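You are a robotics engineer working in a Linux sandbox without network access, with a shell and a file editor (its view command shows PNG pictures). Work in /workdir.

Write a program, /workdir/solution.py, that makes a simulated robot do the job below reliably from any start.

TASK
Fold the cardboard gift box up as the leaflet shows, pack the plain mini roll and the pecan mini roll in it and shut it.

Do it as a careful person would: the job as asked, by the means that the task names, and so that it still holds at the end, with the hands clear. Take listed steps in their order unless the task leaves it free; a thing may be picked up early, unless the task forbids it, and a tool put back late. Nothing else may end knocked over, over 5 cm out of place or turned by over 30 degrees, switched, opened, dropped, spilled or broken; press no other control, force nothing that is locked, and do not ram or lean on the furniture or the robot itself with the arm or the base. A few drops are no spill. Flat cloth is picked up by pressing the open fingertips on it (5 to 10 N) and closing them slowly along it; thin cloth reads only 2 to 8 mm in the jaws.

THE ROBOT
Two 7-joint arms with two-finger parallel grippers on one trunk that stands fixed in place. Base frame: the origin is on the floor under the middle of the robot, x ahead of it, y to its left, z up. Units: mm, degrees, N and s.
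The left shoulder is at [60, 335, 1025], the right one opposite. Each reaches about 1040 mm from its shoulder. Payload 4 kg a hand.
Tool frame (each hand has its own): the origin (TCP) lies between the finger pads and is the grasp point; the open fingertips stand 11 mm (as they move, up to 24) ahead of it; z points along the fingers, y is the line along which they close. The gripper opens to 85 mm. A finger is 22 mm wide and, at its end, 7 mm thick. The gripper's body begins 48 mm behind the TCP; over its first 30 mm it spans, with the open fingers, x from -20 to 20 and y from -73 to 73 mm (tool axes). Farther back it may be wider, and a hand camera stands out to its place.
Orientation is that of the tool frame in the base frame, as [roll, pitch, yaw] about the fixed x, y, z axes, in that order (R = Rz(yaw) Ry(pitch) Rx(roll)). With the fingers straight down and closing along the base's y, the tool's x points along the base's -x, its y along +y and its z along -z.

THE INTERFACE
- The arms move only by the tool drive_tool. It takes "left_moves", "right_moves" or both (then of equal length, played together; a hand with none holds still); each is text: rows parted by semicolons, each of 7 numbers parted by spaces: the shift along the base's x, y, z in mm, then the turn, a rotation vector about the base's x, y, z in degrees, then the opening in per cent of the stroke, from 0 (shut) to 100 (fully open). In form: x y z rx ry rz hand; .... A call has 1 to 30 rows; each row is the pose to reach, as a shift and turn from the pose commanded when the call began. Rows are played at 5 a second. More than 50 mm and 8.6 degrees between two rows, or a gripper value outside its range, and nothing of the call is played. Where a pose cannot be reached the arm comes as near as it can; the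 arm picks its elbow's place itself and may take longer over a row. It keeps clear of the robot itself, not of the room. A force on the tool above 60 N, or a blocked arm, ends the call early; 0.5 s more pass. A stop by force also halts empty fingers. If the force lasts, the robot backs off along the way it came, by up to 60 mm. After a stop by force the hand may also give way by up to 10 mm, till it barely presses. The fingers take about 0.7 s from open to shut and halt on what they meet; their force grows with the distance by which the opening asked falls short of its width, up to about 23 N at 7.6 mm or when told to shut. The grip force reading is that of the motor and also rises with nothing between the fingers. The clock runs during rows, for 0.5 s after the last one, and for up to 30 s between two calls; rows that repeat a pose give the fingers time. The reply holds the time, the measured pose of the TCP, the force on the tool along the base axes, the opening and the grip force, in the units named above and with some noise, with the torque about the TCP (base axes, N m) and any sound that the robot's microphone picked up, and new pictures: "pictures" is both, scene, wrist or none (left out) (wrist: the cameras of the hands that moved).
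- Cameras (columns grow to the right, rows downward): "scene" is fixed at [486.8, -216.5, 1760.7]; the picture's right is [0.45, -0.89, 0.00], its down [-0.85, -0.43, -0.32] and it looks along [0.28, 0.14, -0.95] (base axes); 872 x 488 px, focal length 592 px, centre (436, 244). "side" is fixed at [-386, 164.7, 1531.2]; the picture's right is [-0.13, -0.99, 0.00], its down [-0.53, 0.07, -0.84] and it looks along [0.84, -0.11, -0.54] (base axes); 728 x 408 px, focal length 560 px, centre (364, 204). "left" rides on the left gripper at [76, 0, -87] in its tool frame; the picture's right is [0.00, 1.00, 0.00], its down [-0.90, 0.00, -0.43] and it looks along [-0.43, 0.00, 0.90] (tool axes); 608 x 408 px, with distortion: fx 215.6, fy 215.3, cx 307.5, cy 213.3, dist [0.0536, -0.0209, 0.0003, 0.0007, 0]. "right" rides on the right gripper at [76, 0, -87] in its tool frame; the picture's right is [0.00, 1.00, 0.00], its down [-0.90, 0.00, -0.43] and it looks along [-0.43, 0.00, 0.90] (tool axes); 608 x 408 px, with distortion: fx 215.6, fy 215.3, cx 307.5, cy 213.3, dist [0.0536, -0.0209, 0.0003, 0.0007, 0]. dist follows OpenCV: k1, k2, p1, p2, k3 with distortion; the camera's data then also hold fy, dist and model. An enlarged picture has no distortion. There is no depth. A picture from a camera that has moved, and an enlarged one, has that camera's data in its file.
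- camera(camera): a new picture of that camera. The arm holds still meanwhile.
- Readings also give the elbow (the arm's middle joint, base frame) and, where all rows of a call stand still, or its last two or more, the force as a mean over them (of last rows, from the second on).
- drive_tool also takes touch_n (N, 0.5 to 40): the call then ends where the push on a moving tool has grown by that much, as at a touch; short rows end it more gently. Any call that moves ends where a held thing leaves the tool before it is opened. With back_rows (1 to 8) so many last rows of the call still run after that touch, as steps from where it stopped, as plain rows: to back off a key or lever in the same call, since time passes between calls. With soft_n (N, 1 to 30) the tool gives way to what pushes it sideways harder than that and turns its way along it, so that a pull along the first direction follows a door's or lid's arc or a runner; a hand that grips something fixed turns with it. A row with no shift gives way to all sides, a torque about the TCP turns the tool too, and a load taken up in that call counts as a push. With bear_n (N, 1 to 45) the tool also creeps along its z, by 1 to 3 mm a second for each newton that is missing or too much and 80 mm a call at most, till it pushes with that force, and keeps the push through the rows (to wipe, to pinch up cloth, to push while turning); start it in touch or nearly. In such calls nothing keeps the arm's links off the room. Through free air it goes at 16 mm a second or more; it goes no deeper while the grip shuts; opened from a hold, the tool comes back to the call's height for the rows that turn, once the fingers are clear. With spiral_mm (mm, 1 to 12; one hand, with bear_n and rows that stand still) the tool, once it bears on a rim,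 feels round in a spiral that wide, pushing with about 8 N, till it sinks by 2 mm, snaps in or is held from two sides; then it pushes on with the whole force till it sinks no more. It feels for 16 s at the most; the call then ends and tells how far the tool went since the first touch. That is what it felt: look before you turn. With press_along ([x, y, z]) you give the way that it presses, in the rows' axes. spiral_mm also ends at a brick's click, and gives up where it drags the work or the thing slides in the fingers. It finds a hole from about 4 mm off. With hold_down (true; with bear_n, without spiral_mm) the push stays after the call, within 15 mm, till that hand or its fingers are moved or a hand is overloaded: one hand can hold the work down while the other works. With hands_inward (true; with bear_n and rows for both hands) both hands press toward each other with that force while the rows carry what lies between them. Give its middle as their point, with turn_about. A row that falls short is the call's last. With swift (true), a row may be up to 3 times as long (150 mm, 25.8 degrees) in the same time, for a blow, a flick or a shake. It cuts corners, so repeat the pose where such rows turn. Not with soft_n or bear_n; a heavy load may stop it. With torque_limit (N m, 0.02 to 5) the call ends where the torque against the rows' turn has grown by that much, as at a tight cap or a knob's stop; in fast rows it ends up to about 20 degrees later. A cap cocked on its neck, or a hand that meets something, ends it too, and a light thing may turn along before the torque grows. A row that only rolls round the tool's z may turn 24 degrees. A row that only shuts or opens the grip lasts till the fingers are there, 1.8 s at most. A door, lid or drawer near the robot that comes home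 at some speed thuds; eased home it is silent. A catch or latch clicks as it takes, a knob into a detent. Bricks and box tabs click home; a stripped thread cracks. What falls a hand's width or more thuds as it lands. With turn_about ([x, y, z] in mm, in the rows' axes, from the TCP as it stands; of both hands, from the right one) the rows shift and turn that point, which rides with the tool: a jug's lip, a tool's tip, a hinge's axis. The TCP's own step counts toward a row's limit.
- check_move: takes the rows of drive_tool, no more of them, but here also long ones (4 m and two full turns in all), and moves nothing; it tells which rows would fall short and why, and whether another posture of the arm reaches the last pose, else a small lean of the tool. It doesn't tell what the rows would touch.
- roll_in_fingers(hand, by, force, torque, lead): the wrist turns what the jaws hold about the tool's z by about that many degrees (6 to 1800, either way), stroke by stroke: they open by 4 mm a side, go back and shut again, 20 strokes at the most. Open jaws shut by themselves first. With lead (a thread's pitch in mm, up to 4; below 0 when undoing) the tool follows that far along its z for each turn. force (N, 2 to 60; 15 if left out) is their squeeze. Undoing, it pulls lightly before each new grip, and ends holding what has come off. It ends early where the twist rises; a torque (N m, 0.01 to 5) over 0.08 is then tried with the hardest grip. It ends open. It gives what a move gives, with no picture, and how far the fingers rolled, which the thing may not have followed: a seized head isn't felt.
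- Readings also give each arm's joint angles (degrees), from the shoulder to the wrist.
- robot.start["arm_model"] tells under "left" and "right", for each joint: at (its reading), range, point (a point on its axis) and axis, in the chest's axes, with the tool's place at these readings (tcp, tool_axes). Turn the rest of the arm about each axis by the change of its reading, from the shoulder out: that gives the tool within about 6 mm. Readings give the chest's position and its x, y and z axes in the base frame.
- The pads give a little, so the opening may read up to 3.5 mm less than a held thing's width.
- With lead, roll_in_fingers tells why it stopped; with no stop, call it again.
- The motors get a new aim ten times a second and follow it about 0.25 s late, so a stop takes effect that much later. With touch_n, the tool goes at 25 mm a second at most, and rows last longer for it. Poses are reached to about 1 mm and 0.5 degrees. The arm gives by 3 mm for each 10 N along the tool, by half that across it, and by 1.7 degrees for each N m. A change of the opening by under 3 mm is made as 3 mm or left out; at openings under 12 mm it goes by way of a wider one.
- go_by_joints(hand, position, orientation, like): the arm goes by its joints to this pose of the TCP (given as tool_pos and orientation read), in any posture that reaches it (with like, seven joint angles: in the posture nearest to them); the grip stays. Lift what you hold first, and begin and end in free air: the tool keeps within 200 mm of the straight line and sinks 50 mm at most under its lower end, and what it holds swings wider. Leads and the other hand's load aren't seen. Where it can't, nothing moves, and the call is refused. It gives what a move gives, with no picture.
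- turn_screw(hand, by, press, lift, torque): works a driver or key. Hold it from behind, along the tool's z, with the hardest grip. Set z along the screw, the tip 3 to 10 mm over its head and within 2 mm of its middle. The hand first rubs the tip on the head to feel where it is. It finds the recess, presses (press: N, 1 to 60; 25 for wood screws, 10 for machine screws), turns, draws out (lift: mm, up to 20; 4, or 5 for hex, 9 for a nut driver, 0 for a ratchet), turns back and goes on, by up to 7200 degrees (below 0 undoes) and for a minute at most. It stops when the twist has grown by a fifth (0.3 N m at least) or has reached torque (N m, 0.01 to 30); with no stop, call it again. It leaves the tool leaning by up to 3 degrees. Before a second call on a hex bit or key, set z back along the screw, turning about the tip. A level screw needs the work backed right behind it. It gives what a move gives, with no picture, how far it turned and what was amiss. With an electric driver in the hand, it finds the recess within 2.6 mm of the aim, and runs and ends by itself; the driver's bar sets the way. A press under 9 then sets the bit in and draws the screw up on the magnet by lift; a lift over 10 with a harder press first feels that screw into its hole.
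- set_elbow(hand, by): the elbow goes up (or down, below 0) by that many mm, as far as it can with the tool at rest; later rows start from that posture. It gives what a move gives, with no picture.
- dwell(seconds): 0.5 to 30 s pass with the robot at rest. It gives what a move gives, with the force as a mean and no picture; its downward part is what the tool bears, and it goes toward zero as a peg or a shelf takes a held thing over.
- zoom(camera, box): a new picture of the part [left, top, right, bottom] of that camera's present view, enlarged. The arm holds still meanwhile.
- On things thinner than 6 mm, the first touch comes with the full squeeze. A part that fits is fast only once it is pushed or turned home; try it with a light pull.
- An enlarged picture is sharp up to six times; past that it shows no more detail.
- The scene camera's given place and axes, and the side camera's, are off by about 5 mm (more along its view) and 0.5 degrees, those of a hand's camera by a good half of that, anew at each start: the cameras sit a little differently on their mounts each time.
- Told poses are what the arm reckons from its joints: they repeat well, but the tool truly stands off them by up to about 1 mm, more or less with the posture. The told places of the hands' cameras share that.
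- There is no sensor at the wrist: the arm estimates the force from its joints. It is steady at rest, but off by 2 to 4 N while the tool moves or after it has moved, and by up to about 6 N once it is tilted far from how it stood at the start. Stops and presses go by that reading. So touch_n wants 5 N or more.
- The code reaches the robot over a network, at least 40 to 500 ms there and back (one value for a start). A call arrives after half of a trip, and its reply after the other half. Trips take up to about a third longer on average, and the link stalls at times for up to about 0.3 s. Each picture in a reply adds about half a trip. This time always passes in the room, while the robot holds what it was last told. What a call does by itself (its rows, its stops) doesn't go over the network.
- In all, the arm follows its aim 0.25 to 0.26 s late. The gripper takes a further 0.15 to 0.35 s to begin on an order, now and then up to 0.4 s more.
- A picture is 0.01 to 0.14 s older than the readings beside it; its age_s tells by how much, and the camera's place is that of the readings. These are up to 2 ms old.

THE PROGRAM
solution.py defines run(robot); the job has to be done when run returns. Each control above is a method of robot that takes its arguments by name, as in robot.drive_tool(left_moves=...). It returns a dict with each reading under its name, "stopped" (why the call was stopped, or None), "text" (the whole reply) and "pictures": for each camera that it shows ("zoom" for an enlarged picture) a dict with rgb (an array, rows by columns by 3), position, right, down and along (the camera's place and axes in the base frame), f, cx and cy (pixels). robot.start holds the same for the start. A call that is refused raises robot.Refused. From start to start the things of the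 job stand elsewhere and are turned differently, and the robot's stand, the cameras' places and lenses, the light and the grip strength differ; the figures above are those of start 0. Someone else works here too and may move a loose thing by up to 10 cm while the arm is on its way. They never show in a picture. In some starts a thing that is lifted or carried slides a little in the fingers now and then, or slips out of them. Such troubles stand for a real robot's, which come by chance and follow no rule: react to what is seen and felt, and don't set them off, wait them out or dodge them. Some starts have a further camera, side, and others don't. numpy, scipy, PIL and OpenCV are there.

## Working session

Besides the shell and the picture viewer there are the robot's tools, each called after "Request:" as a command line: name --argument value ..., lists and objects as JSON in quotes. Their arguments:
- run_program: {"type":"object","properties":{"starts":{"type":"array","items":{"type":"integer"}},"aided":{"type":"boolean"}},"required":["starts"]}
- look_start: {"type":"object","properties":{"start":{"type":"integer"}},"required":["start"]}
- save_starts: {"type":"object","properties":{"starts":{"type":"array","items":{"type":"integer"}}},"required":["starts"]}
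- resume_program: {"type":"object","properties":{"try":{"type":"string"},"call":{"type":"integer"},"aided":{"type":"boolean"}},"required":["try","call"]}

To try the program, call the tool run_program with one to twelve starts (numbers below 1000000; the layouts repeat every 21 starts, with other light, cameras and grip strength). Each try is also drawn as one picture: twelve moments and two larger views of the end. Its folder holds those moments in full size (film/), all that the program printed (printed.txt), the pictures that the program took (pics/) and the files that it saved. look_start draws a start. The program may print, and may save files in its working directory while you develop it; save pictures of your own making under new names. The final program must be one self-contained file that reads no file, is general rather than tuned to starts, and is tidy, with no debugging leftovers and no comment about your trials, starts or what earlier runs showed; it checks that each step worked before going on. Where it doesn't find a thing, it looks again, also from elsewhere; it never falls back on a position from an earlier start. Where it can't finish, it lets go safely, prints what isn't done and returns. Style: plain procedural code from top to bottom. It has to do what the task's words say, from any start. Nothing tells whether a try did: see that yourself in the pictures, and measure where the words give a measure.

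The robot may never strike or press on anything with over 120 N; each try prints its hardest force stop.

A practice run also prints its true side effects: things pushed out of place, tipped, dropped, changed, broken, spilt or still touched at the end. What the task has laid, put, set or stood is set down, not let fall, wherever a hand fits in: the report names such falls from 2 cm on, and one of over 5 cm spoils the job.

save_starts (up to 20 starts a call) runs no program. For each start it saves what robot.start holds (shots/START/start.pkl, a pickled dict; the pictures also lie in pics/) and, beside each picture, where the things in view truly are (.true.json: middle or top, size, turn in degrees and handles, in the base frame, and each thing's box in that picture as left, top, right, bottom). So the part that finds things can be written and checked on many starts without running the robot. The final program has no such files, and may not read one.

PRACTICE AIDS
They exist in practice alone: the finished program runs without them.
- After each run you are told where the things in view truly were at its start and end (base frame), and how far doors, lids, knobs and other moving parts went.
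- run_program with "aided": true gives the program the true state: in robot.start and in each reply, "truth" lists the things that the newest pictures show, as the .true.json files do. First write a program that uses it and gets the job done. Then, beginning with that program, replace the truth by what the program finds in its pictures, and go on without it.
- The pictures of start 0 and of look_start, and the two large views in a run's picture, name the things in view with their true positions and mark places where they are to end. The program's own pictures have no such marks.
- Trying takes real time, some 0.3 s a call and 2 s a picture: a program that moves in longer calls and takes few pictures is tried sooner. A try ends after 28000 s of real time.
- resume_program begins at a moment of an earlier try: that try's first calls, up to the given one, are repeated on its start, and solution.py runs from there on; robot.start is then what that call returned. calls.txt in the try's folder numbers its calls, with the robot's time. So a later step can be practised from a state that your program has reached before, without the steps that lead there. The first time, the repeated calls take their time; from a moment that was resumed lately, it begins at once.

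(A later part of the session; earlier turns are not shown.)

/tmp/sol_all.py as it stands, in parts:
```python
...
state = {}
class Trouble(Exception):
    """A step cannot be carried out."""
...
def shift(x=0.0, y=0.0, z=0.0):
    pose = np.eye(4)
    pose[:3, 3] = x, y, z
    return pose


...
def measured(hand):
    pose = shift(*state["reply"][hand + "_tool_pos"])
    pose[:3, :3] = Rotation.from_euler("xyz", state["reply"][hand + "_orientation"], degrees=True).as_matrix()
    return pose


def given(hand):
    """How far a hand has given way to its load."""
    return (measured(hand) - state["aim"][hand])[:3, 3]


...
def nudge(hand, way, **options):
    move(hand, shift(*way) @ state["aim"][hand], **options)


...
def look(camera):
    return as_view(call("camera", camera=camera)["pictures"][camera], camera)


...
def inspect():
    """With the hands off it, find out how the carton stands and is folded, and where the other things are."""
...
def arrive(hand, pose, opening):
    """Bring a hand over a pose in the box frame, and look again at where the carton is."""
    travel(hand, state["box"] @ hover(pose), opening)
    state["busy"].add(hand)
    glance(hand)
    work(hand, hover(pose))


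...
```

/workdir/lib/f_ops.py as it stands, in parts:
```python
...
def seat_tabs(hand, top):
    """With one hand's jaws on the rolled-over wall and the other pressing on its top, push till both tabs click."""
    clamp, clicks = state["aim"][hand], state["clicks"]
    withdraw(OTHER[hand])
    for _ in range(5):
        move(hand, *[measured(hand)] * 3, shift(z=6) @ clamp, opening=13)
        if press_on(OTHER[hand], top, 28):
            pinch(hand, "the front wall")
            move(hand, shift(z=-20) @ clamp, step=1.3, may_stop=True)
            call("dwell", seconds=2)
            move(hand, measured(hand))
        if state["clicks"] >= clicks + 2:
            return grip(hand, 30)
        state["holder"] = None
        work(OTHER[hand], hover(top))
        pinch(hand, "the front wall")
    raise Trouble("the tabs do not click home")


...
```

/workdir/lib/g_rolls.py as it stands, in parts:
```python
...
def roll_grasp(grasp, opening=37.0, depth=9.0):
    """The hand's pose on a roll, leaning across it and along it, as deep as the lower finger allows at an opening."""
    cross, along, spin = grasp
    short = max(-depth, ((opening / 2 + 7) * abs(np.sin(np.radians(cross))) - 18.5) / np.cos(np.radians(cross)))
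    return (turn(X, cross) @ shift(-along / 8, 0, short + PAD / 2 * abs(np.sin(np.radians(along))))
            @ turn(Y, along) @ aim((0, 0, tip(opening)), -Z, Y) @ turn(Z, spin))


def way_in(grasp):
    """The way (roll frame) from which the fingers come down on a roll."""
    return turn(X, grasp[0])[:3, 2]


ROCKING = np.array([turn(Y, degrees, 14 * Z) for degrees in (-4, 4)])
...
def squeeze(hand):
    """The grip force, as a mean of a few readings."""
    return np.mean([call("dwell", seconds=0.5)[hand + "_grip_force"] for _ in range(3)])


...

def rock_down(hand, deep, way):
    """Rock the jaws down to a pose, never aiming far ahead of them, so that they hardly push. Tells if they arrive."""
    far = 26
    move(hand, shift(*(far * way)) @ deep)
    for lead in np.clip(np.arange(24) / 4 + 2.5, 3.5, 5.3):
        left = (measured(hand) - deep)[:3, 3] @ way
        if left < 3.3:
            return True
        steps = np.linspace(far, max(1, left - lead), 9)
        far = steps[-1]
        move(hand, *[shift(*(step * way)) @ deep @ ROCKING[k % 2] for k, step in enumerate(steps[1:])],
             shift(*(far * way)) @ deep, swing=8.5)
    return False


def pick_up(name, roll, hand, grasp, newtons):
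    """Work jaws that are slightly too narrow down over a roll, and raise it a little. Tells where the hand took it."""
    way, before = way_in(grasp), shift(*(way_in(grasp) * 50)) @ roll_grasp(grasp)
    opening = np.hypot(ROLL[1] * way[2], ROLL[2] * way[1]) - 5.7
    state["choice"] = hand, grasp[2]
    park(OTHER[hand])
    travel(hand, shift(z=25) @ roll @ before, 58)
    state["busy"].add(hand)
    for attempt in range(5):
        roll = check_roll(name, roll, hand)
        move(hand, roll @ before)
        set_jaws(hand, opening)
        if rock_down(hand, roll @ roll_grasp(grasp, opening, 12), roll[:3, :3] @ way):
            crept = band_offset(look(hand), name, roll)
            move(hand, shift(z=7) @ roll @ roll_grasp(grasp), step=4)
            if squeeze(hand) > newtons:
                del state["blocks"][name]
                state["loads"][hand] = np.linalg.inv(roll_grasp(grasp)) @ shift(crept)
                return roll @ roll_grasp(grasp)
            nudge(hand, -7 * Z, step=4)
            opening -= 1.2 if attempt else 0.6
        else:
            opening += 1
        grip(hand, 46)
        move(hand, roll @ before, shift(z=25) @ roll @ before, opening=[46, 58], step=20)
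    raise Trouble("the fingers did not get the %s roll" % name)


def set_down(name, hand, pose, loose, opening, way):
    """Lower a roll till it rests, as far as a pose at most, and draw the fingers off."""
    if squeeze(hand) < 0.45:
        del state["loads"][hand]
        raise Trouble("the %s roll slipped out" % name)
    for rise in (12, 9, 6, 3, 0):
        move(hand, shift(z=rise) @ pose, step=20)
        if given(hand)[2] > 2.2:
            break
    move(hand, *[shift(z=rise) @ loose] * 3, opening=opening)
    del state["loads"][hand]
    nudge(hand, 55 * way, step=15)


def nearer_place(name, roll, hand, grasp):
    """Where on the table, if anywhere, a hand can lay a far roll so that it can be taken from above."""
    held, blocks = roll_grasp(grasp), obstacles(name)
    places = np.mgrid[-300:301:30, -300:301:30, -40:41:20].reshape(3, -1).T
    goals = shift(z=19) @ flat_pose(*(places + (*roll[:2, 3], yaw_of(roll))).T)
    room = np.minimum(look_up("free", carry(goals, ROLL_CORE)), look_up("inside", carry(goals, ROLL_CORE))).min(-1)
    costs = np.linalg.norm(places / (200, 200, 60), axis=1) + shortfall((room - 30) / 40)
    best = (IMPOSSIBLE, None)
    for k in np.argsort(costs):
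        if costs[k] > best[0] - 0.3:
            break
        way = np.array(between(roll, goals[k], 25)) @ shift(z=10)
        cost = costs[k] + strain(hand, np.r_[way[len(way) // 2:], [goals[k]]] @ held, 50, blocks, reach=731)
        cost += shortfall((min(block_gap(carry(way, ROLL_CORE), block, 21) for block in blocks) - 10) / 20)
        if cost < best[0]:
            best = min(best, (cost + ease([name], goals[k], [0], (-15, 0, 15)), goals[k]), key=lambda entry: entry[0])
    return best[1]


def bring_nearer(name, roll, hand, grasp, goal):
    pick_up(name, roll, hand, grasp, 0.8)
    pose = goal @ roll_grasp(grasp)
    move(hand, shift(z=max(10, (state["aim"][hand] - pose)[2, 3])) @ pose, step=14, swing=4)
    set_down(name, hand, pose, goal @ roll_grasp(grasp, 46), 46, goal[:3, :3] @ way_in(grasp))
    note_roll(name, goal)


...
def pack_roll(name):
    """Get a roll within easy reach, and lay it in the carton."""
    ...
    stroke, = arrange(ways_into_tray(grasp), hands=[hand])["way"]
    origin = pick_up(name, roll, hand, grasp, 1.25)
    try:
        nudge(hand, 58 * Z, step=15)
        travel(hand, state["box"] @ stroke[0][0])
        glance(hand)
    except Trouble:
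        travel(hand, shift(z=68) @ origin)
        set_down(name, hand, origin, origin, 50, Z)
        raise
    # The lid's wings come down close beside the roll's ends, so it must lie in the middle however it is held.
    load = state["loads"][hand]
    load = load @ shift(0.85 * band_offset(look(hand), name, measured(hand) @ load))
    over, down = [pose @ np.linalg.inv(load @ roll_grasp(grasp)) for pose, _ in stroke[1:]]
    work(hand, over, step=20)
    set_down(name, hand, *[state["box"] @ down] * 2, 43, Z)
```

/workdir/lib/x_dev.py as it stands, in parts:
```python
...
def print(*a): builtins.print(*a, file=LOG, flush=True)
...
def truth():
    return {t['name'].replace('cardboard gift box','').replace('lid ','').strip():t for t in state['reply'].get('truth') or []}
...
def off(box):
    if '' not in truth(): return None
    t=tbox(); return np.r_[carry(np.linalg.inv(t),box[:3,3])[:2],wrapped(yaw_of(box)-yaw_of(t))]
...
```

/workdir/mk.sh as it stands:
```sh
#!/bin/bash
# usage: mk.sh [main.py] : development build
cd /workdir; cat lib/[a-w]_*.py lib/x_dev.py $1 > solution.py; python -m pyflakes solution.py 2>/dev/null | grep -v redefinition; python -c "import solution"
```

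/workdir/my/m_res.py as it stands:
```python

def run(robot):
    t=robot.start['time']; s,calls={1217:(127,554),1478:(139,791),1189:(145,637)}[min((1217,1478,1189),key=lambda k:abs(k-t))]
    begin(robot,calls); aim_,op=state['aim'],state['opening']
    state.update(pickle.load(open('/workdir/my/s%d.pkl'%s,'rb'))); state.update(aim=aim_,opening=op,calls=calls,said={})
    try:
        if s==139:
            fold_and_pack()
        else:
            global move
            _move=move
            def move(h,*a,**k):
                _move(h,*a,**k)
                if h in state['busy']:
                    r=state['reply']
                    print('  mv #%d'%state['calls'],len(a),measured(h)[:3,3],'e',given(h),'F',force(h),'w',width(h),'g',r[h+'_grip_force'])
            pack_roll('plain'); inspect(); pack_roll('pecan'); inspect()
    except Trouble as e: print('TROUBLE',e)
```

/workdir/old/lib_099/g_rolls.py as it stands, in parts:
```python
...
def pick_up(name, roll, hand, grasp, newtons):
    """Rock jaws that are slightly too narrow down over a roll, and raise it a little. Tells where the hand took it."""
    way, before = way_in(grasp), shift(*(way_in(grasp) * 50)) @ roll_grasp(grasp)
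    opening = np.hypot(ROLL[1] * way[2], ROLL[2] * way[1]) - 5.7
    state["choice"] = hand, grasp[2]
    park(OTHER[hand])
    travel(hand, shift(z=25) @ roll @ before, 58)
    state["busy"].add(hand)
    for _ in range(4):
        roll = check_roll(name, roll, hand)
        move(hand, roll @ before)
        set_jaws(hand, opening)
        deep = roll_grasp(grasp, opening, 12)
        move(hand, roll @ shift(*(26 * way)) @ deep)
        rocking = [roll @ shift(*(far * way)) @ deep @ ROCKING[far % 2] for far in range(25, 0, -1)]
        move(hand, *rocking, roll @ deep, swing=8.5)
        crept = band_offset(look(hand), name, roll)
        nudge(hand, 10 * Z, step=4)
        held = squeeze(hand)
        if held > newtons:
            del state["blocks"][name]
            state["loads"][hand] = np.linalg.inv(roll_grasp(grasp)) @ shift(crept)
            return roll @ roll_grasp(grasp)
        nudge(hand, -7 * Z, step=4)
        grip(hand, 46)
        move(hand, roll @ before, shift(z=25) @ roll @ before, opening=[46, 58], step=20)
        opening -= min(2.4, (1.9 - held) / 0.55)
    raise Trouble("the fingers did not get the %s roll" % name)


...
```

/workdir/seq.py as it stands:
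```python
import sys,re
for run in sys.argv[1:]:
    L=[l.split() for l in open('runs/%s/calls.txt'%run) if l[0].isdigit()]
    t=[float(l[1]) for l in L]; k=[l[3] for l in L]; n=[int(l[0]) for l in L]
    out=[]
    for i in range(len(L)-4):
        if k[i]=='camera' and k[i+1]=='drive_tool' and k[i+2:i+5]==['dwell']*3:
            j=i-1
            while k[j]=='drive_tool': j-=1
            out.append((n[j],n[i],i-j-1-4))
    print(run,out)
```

View /workdir/runs/107_start132/film.png

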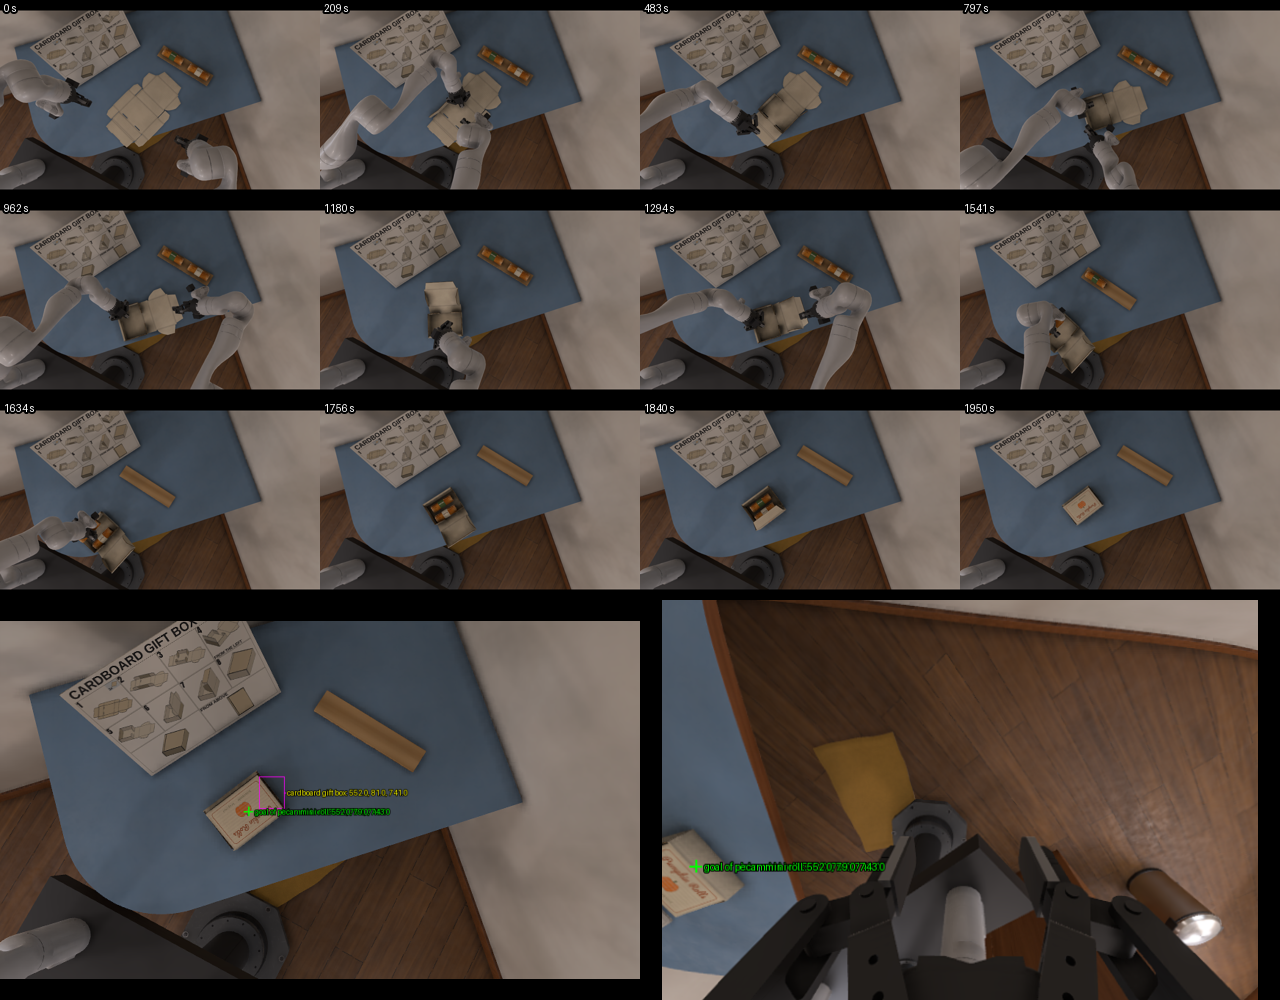

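```bash
cd /workdir; cat mont.py | head -30; ls runs/107_start132/pics/*.png | xargs -n1 basename | awk -F_ '$1>660 && $1<800' | tr '\n' ' '; echo; sed -n 636,680p runs/107_start132/calls.txt | awk '{printf "%s:%s ",$1,$4}'; echo;  ls runs/107_start148/pics/*.png | xargs -n1 basename | awk -F_ '$1>560 && $1<690' | tr '\n' ' '; grep -n "def map_rolls" -A22 lib/d_sight.py; grep -n "def note_roll" -A14 lib/d_sight.py; grep -n "def fit_roll" -A14 lib/d_sight.py
```

```text
"""mont.py RUN first last [cols] [crop]: montage of hand pictures"""
import sys,glob,os,cv2,numpy as np
run,a,b=sys.argv[1],int(sys.argv[2]),int(sys.argv[3]); cols=int(sys.argv[4]) if len(sys.argv)>4 else 4
ims=[]
for f in sorted(glob.glob('/workdir/runs/%s/pics/*.png'%run)):
    n=os.path.basename(f)
    if a<=int(n.split('_')[0])<=b and ('left' in n or 'right' in n):
        im=cv2.imread(f)[40:340,120:490].copy(); cv2.putText(im,n,(4,16),0,.55,(0,255,255),1); ims.append(im)
while len(ims)%cols: ims.append(0*ims[0])
cv2.imwrite(sys.argv[5] if len(sys.argv)>5 else '/tmp/m.png',np.vstack([np.hstack(ims[k:k+cols]) for k in range(0,len(ims),cols)]))
664_scene.png 667_left.png 670_scene.png 673_right.png 677_right.png 690_right.png 698_right.png 699_scene.png 700_right.png 715_scene.png 718_left.png 721_scene.png 724_left.png 726_left.png 739_left.png 747_left.png 748_scene.png 749_left.png 764_scene.png 767_left.png 769_left.png 783_right.png 786_scene.png 789_left.png 792_left.png 793_scene.png 
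636:drive_tool 637:drive_tool 638:drive_tool 639:camera 640:drive_tool 641:drive_tool 642:drive_tool 643:drive_tool 644:drive_tool 645:drive_tool 646:drive_tool 647:drive_tool 648:drive_tool 649:drive_tool 650:drive_tool 651:drive_tool 652:camera 653:drive_tool 654:dwell 655:dwell 656:dwell 657:drive_tool 658:drive_tool 659:drive_tool 660:camera 661:camera 662:camera 663:drive_tool 664:dwell 665:dwell 666:dwell 667:drive_tool 668:drive_tool 669:drive_tool 670:drive_tool 671:drive_tool 672:drive_tool 673:drive_tool 674:drive_tool 675:drive_tool 676:drive_tool 677:camera 678:drive_tool 679:drive_tool 680:camera 
570_scene.png 574_right.png 578_scene.png 581_right.png 585_right.png 601_right.png 609_right.png 610_scene.png 611_right.png 626_scene.png 630_right.png 634_scene.png 637_right.png 642_right.png 654_right.png 662_right.png 663_scene.png 664_right.png 679_scene.png 683_right.png 689_left.png 325:def map_rolls(views):
326-    """Note each roll as the first of some views that shows it has it."""
327-    for name in BANDS:
328-        for view in views:
329-            roll = spot_roll(view, name)
330-            if roll is not None:
331-                note_roll(name, roll)
332-                break
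333-
334-
335-# ---------------------------------------------------------------- keeping track
336-
337-def table_views():
338-    """Views of the table, one after another: from the fixed cameras, and then from the hands."""
339-    let_go()
340-    for camera in sorted(set(state["robot"].start["pictures"]) - set(HANDS)):
341-        yield look(camera)
342-    for x, y in itertools.product((500, 800), (-150, 200, -500)):
343-        with suppress(Trouble):
344-            yield look_at(np.array([x, y, TABLE]), 450)
345-
346-
347-def calibrate():
313:def note_roll(name, roll):
314-    """Remember where a roll lies: in the carton, or where the hands and the carton have to keep off it."""
315-    state["blocks"].pop(name, None)
316-    state["packed"].pop(name, None)
317-    if in_tray(roll):
318-        state["packed"][name] = np.linalg.inv(state["box"]) @ roll
319-    else:
320-        state["blocks"][name] = (roll, -ROLL / 2, ROLL / 2)
321-        corners = carry(roll, ROLL / 2 * [(-1, -1, 0), (-1, 1, 0), (1, 1, 0), (1, -1, 0)])
322-        state["free"] = np.minimum(state["free"], distance_to(painted(MAP.shape, cells(corners))))
323-
324-
325-def map_rolls(views):
326-    """Note each roll as the first of some views that shows it has it."""
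327-    for name in BANDS:
264:def fit_roll(view, name, roll, height):
265-    """The pose, near a given one and so high over the table, that best fits a roll in a view."""
266-    def posed(place):
267-        return shift(z=height + ROLL[2] / 2) @ flat_pose(*place)
268-
269-    return posed(refine(lambda place: roll_match(view, name, posed(place)).sum(), place_of(roll), (4, 4, 4))[1])
270-
271-
272-def band_offset(view, name, roll):
273-    """How far along itself a roll lies from a pose, by the edges of its band; 0 if they do not show."""
274-    places, offsets = np.arange(-42, 42.1, 0.5), np.arange(-16, 16.1, 0.5)
275-    top = carry(roll, [[(x, y, ROLL[2] / 2 - 1) for x in places] for y in (-8, 0, 8)])
276-    cake = np.clip((sample(view["tint"], project(view, top)[0]).mean(0) @ (1, -1) - 0.9) / 0.25, -1, 1)
277-    past_edge = abs(places - offsets[:, None]) - BANDS[name][1]
278-    contrast = (np.sign(past_edge) * (abs(past_edge) < 10)) @ cake / 40
```

```bash
cd /workdir; python mont.py 107_start132 689 792 4 /tmp/m.png; python mont.py 107_start148 584 664 4 /tmp/m2.png
```

```text
(no output)
```

View /tmp/m.png

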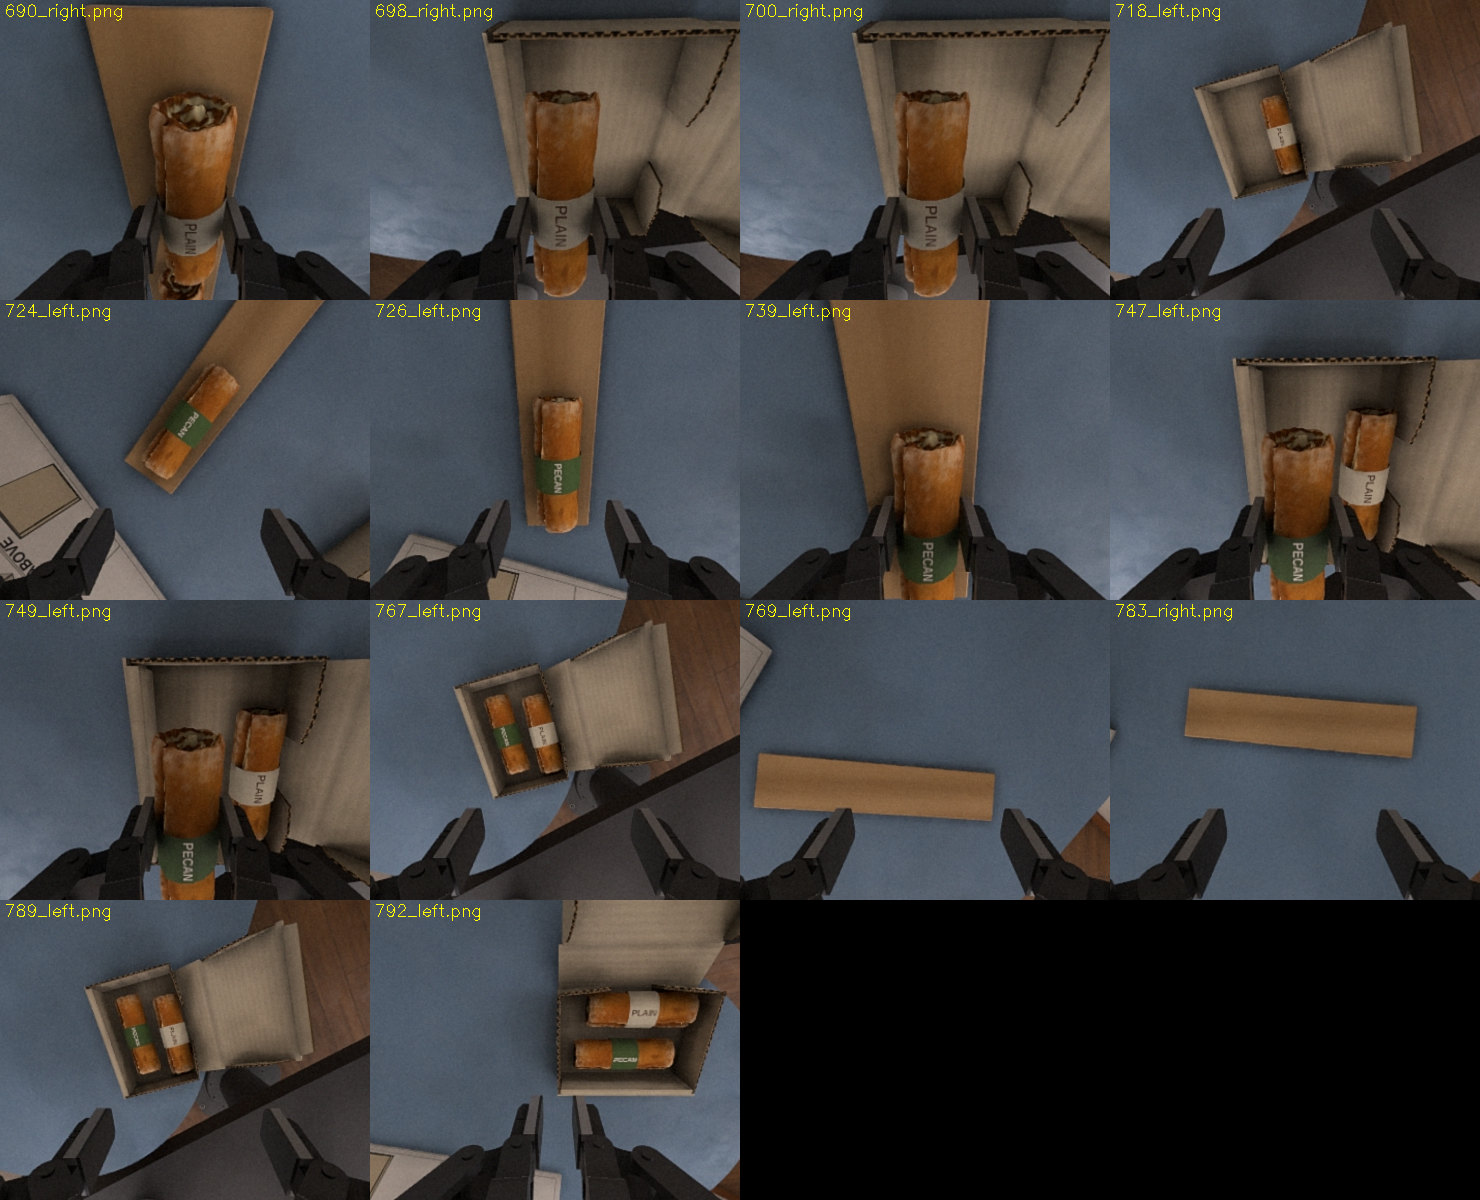

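View /tmp/m2.png

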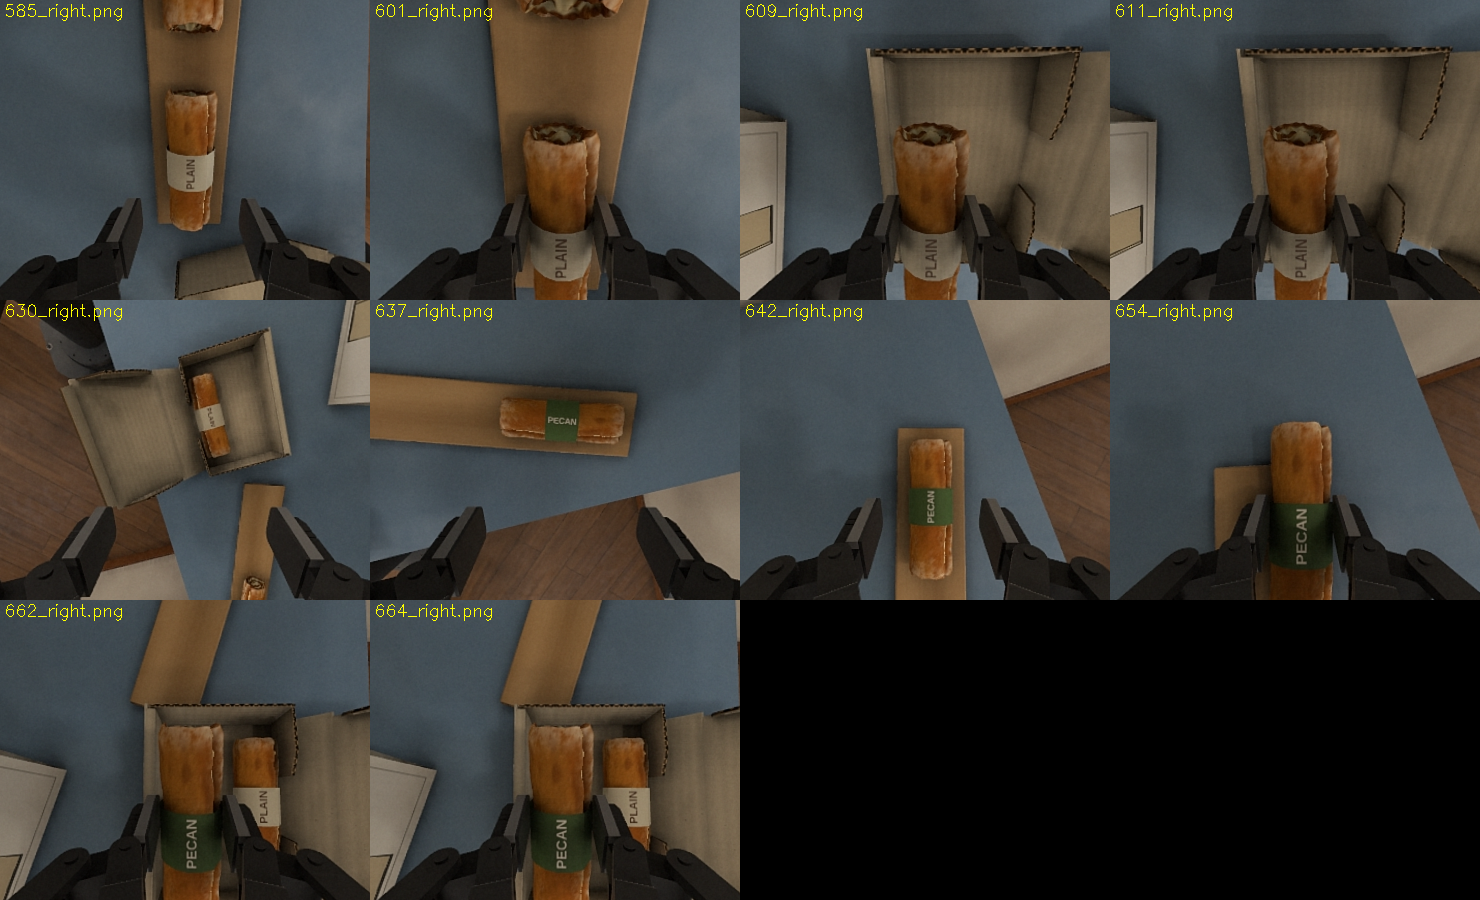

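```bash
cd /workdir; python mont.py 107_start160 700 1010 6 /tmp/m.png; python -c "
import cv2
im=cv2.imread('/tmp/m.png'); print(im.shape); cv2.imwrite('/tmp/m.png',cv2.resize(im,None,fx=.68,fy=.68,interpolation=cv2.INTER_AREA))"; python seq.py 100_start139 $(ls runs | grep '^09[78]_') | cut -c1-200
```

```text
(1500, 2220, 3)
100_start139 [(667, 673, 1), (685, 686, -4), (710, 716, 1), (738, 744, 1), (756, 757, -4)]
097_start105 []
097_start106 [(579, 585, 1), (593, 599, 1), (607, 608, -4), (635, 641, 1), (650, 651, -4)]
097_start107 [(636, 642, 1), (650, 651, -4), (675, 681, 1), (704, 710, 1), (720, 721, -4)]
097_start108 [(550, 556, 1), (567, 568, -4), (588, 594, 1), (603, 604, -4)]
097_start109 [(552, 558, 1), (570, 571, -4), (622, 628, 1), (639, 640, -4)]
097_start110 [(586, 592, 1), (600, 606, 1), (616, 617, -4), (642, 648, 1), (656, 662, 1), (671, 672, -4)]
097_start111 [(618, 624, 1), (633, 634, -4), (657, 663, 1), (672, 673, -4)]
097_start112 [(615, 621, 1), (631, 632, -4), (662, 668, 1), (678, 679, -4)]
097_start113 [(547, 553, 1), (562, 563, -4), (584, 590, 1), (599, 600, -4)]
097_start114 [(581, 587, 1), (599, 600, -4), (626, 632, 1), (642, 643, -4)]
097_start115 [(674, 680, 1), (689, 690, -4), (717, 723, 1), (745, 751, 1), (759, 760, -4)]
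097_start116 [(658, 664, 1), (673, 674, -4), (698, 704, 1), (714, 715, -4)]
098_start105 [(588, 594, 1), (603, 604, -4), (632, 638, 1), (647, 648, -4)]
098_start117 []
098_start118 [(649, 655, 1), (664, 665, -4), (688, 694, 1), (720, 726, 1), (735, 736, -4)]
098_start119 [(561, 567, 1), (577, 578, -4), (615, 621, 1), (631, 632, -4)]
098_start120 [(571, 577, 1), (586, 587, -4), (610, 616, 1), (625, 626, -4)]
098_start121 [(660, 666, 1), (680, 681, -4), (707, 713, 1), (725, 726, -4)]
098_start122 [(631, 637, 1), (658, 664, 1), (673, 674, -4), (750, 756, 1), (765, 766, -4)]
098_start123 [(561, 567, 1), (579, 580, -4), (605, 611, 1), (619, 620, -4)]
098_start124 [(659, 665, 1), (673, 674, -4), (698, 704, 1), (714, 715, -4)]
098_start125 [(603, 609, 1), (618, 619, -4), (661, 667, 1), (678, 679, -4)]
```

View /tmp/m.png

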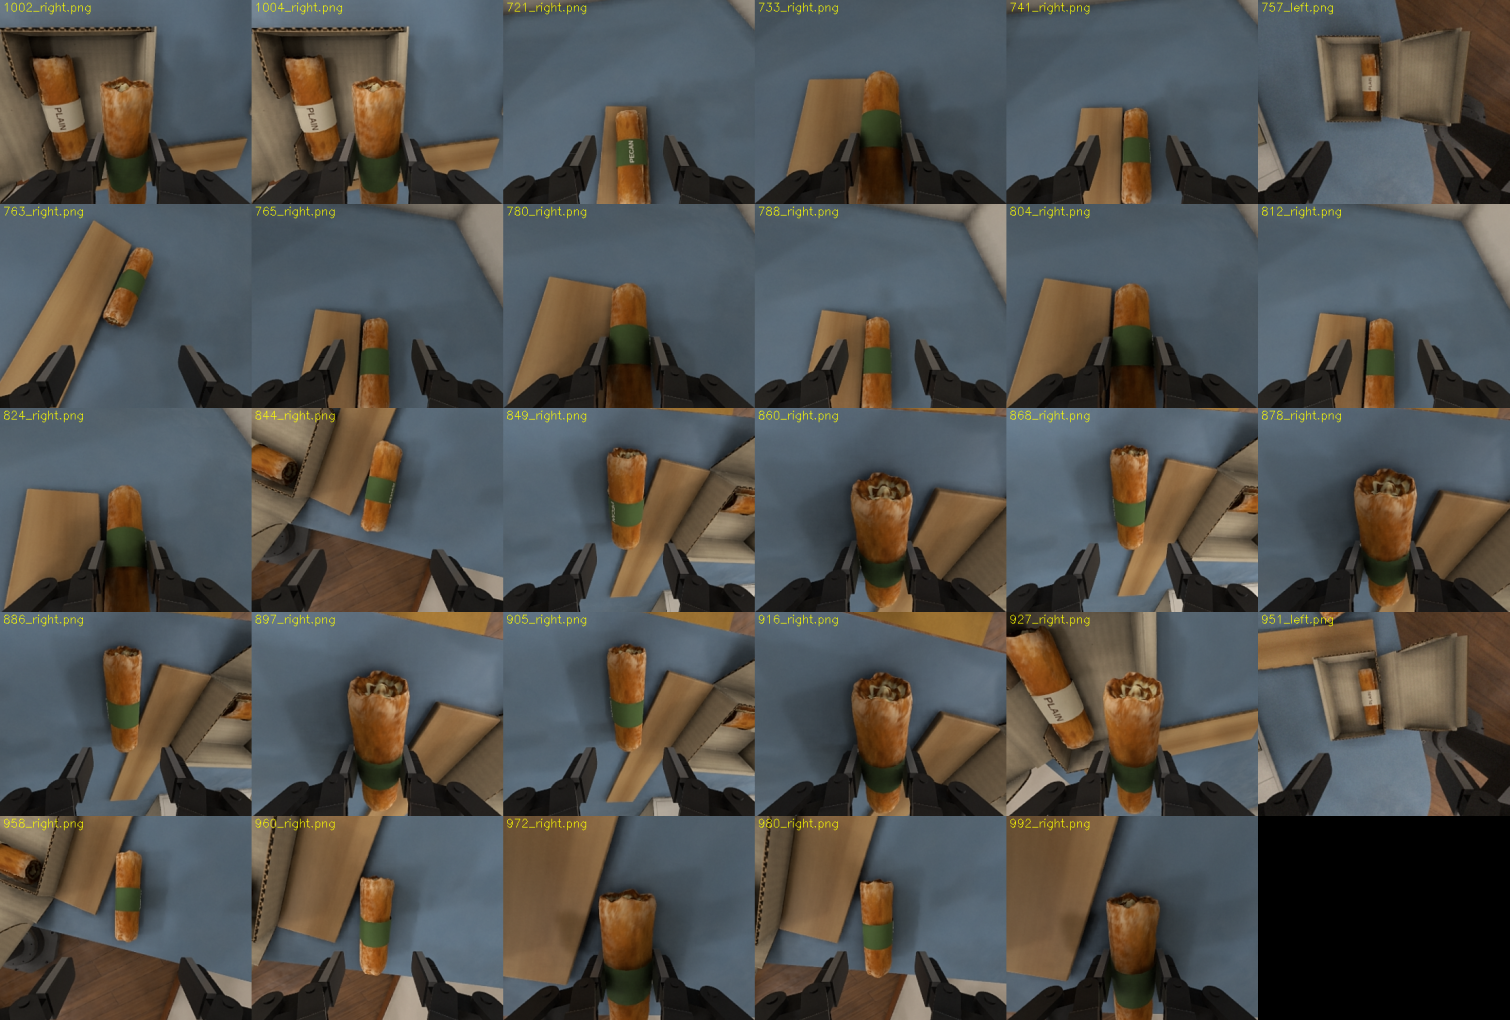

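```bash
cd /workdir; python - <<'E'
p='lib/g_rolls.py'; s=open(p).read()
old=s[s.index('def rock_down('):s.index('def pick_up(')]
s=s.replace(old,'''def rock_down(hand, deep, way):
    """Rock the jaws down to a pose, never aiming far ahead of them, and tell whether they arrive.

    The rocks are few, since each one makes the board creep.
    """
    move(hand, shift(*(26 * way)) @ deep)
    steps = np.arange(25, 9, -1)
    for _ in range(6):
        move(hand, *[shift(*(step * way)) @ deep @ ROCKING[k % 2] for k, step in enumerate(steps)],
             shift(*(steps[-1] * way)) @ deep, swing=8.5)
        left = (measured(hand) - deep)[:3, 3] @ way
        if left < 3.5:
            return True
        steps = np.linspace(steps[-1], max(0, left - 5.5), 5)[1:]
    return left < 6.5


''')
s=s.replace('''    for attempt in range(5):
        roll = check_roll''','''    for _ in range(5):
        roll = check_roll''')
s=s.replace('''            if squeeze(hand) > newtons:
''','''            held = squeeze(hand)
            if held > newtons:
''').replace("opening -= 1.2 if attempt else 0.6","opening -= min(2, (1.9 - held) / 0.55)").replace("            opening += 1\n","            opening += 0.8\n")
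old=s[s.index('def set_down('):s.index('def nearer_place(')]
s=s.replace(old,'''def set_down(name, hand, pose):
    """Lower a roll till it rests, as far as a pose at most."""
    if squeeze(hand) < 0.45:
        del state["loads"][hand]
        raise Trouble("the %s roll slipped out" % name)
    for rise in (12, 9, 6, 3, 0):
        move(hand, shift(z=rise) @ pose, step=20)
        if given(hand)[2] > 2.2:
            return


def leave_roll(hand, opening, way, loosening=np.eye(4)):
    """Open the jaws round a roll that has been set down, and draw them off."""
    move(hand, *[state["aim"][hand] @ loosening] * 3, opening=opening)
    del state["loads"][hand]
    nudge(hand, 55 * way, step=15)


''')
s=s.replace('''    set_down(name, hand, pose, goal @ roll_grasp(grasp, 46), 46, goal[:3, :3] @ way_in(grasp))
''','''    set_down(name, hand, pose)
    leave_roll(hand, 46, goal[:3, :3] @ way_in(grasp), np.linalg.inv(roll_grasp(grasp)) @ roll_grasp(grasp, 46))
''')
s=s.replace('''        set_down(name, hand, origin, origin, 50, Z)
''','''        set_down(name, hand, origin)
        leave_roll(hand, 50, Z)
''')
s=s.replace('''    set_down(name, hand, *[state["box"] @ down] * 2, 43, Z)
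''','''    set_down(name, hand, state["box"] @ down)
    middle = state["box"] @ stroke[-1][0] @ np.linalg.inv(roll_grasp(grasp))
    for _ in range(2):
        offset = band_offset(look(hand), name, middle)
        if abs(offset) < 3:
            break
        moved = shift(*(-0.9 * offset * middle[:3, 0])) @ state["aim"][hand]
        move(hand, shift(z=4) @ state["aim"][hand], shift(z=4) @ moved, moved, step=3)
    leave_roll(hand, 43, Z)
''')
open(p,'w').write(s)
p='my/m_res.py'; s=open(p).read()
s=s.replace("            pack_roll('plain'); inspect(); pack_roll('pecan'); inspect()","""            global band_offset
            _b=band_offset; n=[0]
            def band_offset(*a):
                n[0]+=1; return _b(*a)+(8 if n[0]==2 else 0)
            pack_roll('plain'); inspect(); print(truth().get('narrow serving board',{}).get('centre'),truth().get('pecan mini roll',{}).get('centre'))""")
open(p,'w').write(s)
E
./mk.sh my/m_res.py 2>/dev/null; sed -n '/^def rock_down/,/^def nearer_place/p' lib/g_rolls.py
```

```text
def rock_down(hand, deep, way):
    """Rock the jaws down to a pose, never aiming far ahead of them, and tell whether they arrive.

    The rocks are few, since each one makes the board creep.
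    """
    move(hand, shift(*(26 * way)) @ deep)
    steps = np.arange(25, 9, -1)
    for _ in range(6):
        move(hand, *[shift(*(step * way)) @ deep @ ROCKING[k % 2] for k, step in enumerate(steps)],
             shift(*(steps[-1] * way)) @ deep, swing=8.5)
        left = (measured(hand) - deep)[:3, 3] @ way
        if left < 3.5:
            return True
        steps = np.linspace(steps[-1], max(0, left - 5.5), 5)[1:]
    return left < 6.5


def pick_up(name, roll, hand, grasp, newtons):
    """Work jaws that are slightly too narrow down over a roll, and raise it a little. Tells where the hand took it."""
    way, before = way_in(grasp), shift(*(way_in(grasp) * 50)) @ roll_grasp(grasp)
    opening = np.hypot(ROLL[1] * way[2], ROLL[2] * way[1]) - 5.7
    state["choice"] = hand, grasp[2]
    park(OTHER[hand])
    travel(hand, shift(z=25) @ roll @ before, 58)
    state["busy"].add(hand)
    for _ in range(5):
        roll = check_roll(name, roll, hand)
        move(hand, roll @ before)
        set_jaws(hand, opening)
        if rock_down(hand, roll @ roll_grasp(grasp, opening, 12), roll[:3, :3] @ way):
            crept = band_offset(look(hand), name, roll)
            move(hand, shift(z=7) @ roll @ roll_grasp(grasp), step=4)
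            held = squeeze(hand)
            if held > newtons:
                del state["blocks"][name]
                state["loads"][hand] = np.linalg.inv(roll_grasp(grasp)) @ shift(crept)
                return roll @ roll_grasp(grasp)
            nudge(hand, -7 * Z, step=4)
            opening -= min(2, (1.9 - held) / 0.55)
        else:
            opening += 0.8
        grip(hand, 46)
        move(hand, roll @ before, shift(z=25) @ roll @ before, opening=[46, 58], step=20)
    raise Trouble("the fingers did not get the %s roll" % name)


def set_down(name, hand, pose):
    """Lower a roll till it rests, as far as a pose at most."""
    if squeeze(hand) < 0.45:
        del state["loads"][hand]
        raise Trouble("the %s roll slipped out" % name)
    for rise in (12, 9, 6, 3, 0):
        move(hand, shift(z=rise) @ pose, step=20)
        if given(hand)[2] > 2.2:
            return


def leave_roll(hand, opening, way, loosening=np.eye(4)):
    """Open the jaws round a roll that has been set down, and draw them off."""
    move(hand, *[state["aim"][hand] @ loosening] * 3, opening=opening)
    del state["loads"][hand]
    nudge(hand, 55 * way, step=15)


def nearer_place(name, roll, hand, grasp):
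```

Request:
resume_program --try "100_start145" --call 637 --aided true

```text
start 145: the program ran to its end; ended at 1267 s after 53 calls; force stops 0; side effects: none; picture: runs/108_start145/film.png
truly, at the start (base frame, mm): cardboard gift box middle [697.0, 270.0, 741.0], turned 47.0 degrees; plain mini roll middle [659.0, -273.0, 767.0], turned 98.0 degrees; cardboard gift box inside top [695.0, 271.0, 743.0], turned 47.0 degrees; pecan mini roll middle [636.0, -115.0, 767.0], turned 98.0 degrees; cardboard gift box left back ear middle [560.0, 248.0, 741.0], turned to 0.0 degrees (shut 90.0, open 0.0); cardboard gift box left lid wing middle [505.0, 313.0, 741.0], turned to 0.0 degrees (shut 90.0, open 0.0); cardboard gift box back wall middle [633.0, 328.0, 741.0], turned to -0.0 degrees (shut 90.0, open 0.0); cardboard gift box lid middle [573.0, 383.0, 741.0], turned to -0.0 degrees (shut 90.0, open 0.0); cardboard gift box left side middle [623.0, 190.0, 741.0], turned to 0.0 degrees (shut 90.0, open 0.0); cardboard gift box lid flap middle [517.0, 435.0, 741.0], turned to -0.0 degrees (shut 90.0, open 0.0); cardboard gift box right lid wing middle [637.0, 457.0, 741.0], turned to 0.0 degrees (shut 90.0, open 0.0); cardboard gift box right back ear middle [707.0, 408.0, 741.0], turned to 0.0 degrees (shut 90.0, open 0.0); cardboard gift box left front ear middle [688.0, 131.0, 741.0], turned to 0.0 degrees (shut 90.0, open 0.0); cardboard gift box front wall middle [760.0, 212.0, 741.0], turned to -0.0 degrees (shut 90.0, open 0.0); cardboard gift box right side middle [770.0, 350.0, 741.0], turned to -0.0 degrees (shut 90.0, open 0.0); cardboard gift box wall top middle [781.0, 193.0, 741.0], turned to -0.0 degrees (shut 90.0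, open 0.0)
truly, at the end (base frame, mm): cardboard gift box middle [672.0, 147.0, 741.0], turned 45.0 degrees; plain mini roll middle [646.0, 174.0, 762.0], turned 46.0 degrees; cardboard gift box inside top [671.0, 149.0, 743.0], turned 45.0 degrees; pecan mini roll middle [637.0, -118.0, 767.0], turned 98.0 degrees; cardboard gift box lid flap middle [540.0, 277.0, 864.0], turned to 58.0 degrees (shut 90.0, open 0.0); cardboard gift box right lid wing middle [629.0, 296.0, 824.0], turned to 101.0 degrees (shut 90.0, open 0.0); cardboard gift box lid middle [570.0, 248.0, 808.0], turned to 0.6 degrees (shut 90.0, open 0.0); cardboard gift box left lid wing middle [522.0, 187.0, 824.0], turned to 98.0 degrees (shut 90.0, open 0.0); cardboard gift box right back ear middle [669.0, 230.0, 766.0], turned to 86.1 degrees (shut 90.0, open 0.0); cardboard gift box right side middle [731.0, 207.0, 766.0], turned to 89.7 degrees (shut 90.0, open 0.0); cardboard gift box back wall middle [614.0, 204.0, 757.0], turned to 39.0 degrees (shut 90.0, open 0.0); cardboard gift box wall top middle [713.0, 106.0, 790.0], turned to 90.8 degrees (shut 90.0, open 0.0); cardboard gift box left back ear middle [589.0, 149.0, 766.0], turned to 86.6 degrees (shut 90.0, open 0.0); cardboard gift box inner wall middle [711.0, 109.0, 766.0], turned to 88.4 degrees (shut 90.0, open 0.0); cardboard gift box front wall middle [716.0, 104.0, 766.0], turned to 89.4 degrees (shut 90.0, open 0.0); cardboard gift box left side middle [613.0, 87.0, 766.0], turned to 89.5 degrees (shut 90.0, open 0.0)
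truly, parts that move: cardboard gift box left back ear turns from 90 (shut) to 0 (open) degrees: 0 at the start, 0 to 86.8 on the way, 86.6 at the end; cardboard gift box left lid wing turns from 90 (shut) to 0 (open) degrees: 0 at the start, 0 to 98 on the way, 98 at the end; cardboard gift box back wall turns from 90 (shut) to 0 (open) degrees: -0 at the start, -0 to 39.5 on the way, 39 at the end; cardboard gift box lid turns from 90 (shut) to 0 (open) degrees: -0 at the start, -0 to 0.6 on the way, 0.6 at the end; cardboard gift box left side turns from 90 (shut) to 0 (open) degrees: 0 at the start, 0 to 89.5 on the way, 89.5 at the end; cardboard gift box lid flap turns from 90 (shut) to 0 (open) degrees: -0 at the start, -0 to 58 on the way, 58 at the end; cardboard gift box right lid wing turns from 90 (shut) to 0 (open) degrees: 0 at the start, 0 to 101 on the way, 101 at the end; cardboard gift box right back ear turns from 90 (shut) to 0 (open) degrees: 0 at the start, 0 to 86.8 on the way, 86.1 at the end
```

```bash
cd /workdir; d=$(ls -d runs/*_start145 | tail -1); echo $d; cut -c1-200 $d/log.txt
```

```text
runs/108_start145
  find plain [ 659. -273.   98.] 767.0 [0.  0.  0.  0.5 0. ]
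DIRECT ('right', (0, -30, 180))
PLAN 0.2 right 0
  check plain [0.6 0.4 0.  0.5 0. ]
  mv #651 1 [ 659.7 -279.6  832.1] e [ 0.1  0.2 -0.7] F [ 0.8 -1.1 -1.2] w 58.1 g 0.1
  mv #652 3 [ 659.5 -279.5  831.9] e [-0.1  0.3 -0.9] F [ 1.1 -0.7 -1.4] w 36.1 g 0.1
  mv #653 3 [ 659.5 -279.5  831.9] e [-0.1  0.3 -0.9] F [ 1.1 -0.9 -1.4] w 36.1 g 0.1
  mv #654 1 [ 660.3 -279.6  806.2] e [0.7 0.2 0.3] F [ 1.5 -1.1 -1.7] w 36.1 g 0.1
  mv #655 17 [ 660.6 -279.2  793. ] e [1.  0.6 3.1] F [0.9 1.3 6.2] w 37.2 g 4.0
  mv #656 5 [ 661.2 -277.8  792.5] e [1.6 2.  5. ] F [0.4 2.7 7.2] w 37.6 g 3.9
  mv #657 5 [ 661.3 -278.9  792. ] e [1.7 0.9 5. ] F [1.6 1.1 8.5] w 37.6 g 4.5
  mv #658 5 [ 661.  -280.1  789.2] e [ 1.4 -0.3  2.7] F [1.7 0.4 4. ] w 36.9 g 3.4
  mv #659 5 [ 659.7 -279.6  783.1] e [ 0.1  0.2 -0.6] F [1.4 0.  1.1] w 36.9 g 3.0
   crept 2.5 [ 0.8 -1.3  0.  -0.5  1. ]
  mv #661 1 [ 659.7 -279.3  789.5] e [ 0.1  0.5 -0.3] F [ 2.  -0.6 -3.1] w 36.9 g 3.1
   squeeze 2.7 36.9
  mv #665 1 [ 660.1 -279.4  847.3] e [ 0.5  0.4 -0.5] F [ 1.6 -1.1 -2.4] w 36.9 g 3.2
  mv #666 10 [686.6 123.5 850.2] e [ 0.6 -1.6 -0.6] F [ 2.4 -0.7 -1.9] w 36.9 g 2.2
  glance r [-0.5 -0.9  0.4]
   crept 1.0 [ 1.1 -2.2 -0.6 -0.5  0. ]
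  mv #670 1 [636.8 161.3 852. ] e [0.3 0.9 1.2] F [ 2.4 -1.9 -1. ] w 36.9 g 2.5
   squeeze 2.6 36.9
  mv #674 1 [635.5 161.9 792.1] e [-1.   1.5  1.3] F [ 2.  -1.4 -1.6] w 36.9 g 2.8
  mv #675 1 [635.7 161.7 788.6] e [-0.8  1.3  0.8] F [ 2.6  0.9 -0.5] w 36.9 g 2.5
  mv #676 1 [635.4 162.3 786.5] e [-1.1  1.9  1.7] F [ 1.6 -0.2 -0.6] w 36.9 g 2.9
  mv #677 1 [635.6 162.2 783.4] e [-0.9  1.8  1.6] F [ 2.1  0.2 -0.1] w 36.9 g 2.4
  mv #678 1 [634.9 161.6 780.1] e [-1.6  1.2  1.3] F [2.7 0.4 0.6] w 36.9 g 2.3
   crept -8.0 [ 0.9 -3.5 -1.  -0.6  1. ]
  mv #680 3 [640.  167.2 780.2] e [-1.5  1.7  1.4] F [ 1.8 -0.3 -0.1] w 36.9 g 2.3
   crept 0.0 [ 0.4 -3.5 -1.  -0.6  1. ]
  mv #682 3 [640.  167.2 780.3] e [-1.5  1.7  1.5] F [ 1.9 -0.5  0.4] w 42.9 g 0.1
  mv #683 1 [640.5 165.8 833.8] e [-1.   0.3  0. ] F [2.7 0.2 0. ] w 42.9 g 0.0
  mv #684 1 [640.4 165.4 929.9] e [-1.1 -0.1  0.3] F [ 2.2  0.  -1.9] w 42.9 g 0.1
SEEN #690 [672. 146.  46.] [-1.1 -0.5  0.7] WT 86/91 IW 94/88 LW 85/98 ('plain', array([ 2., 39., -0.]))
== pack the pecan roll
None [637.0, -118.0, 767.0]
```

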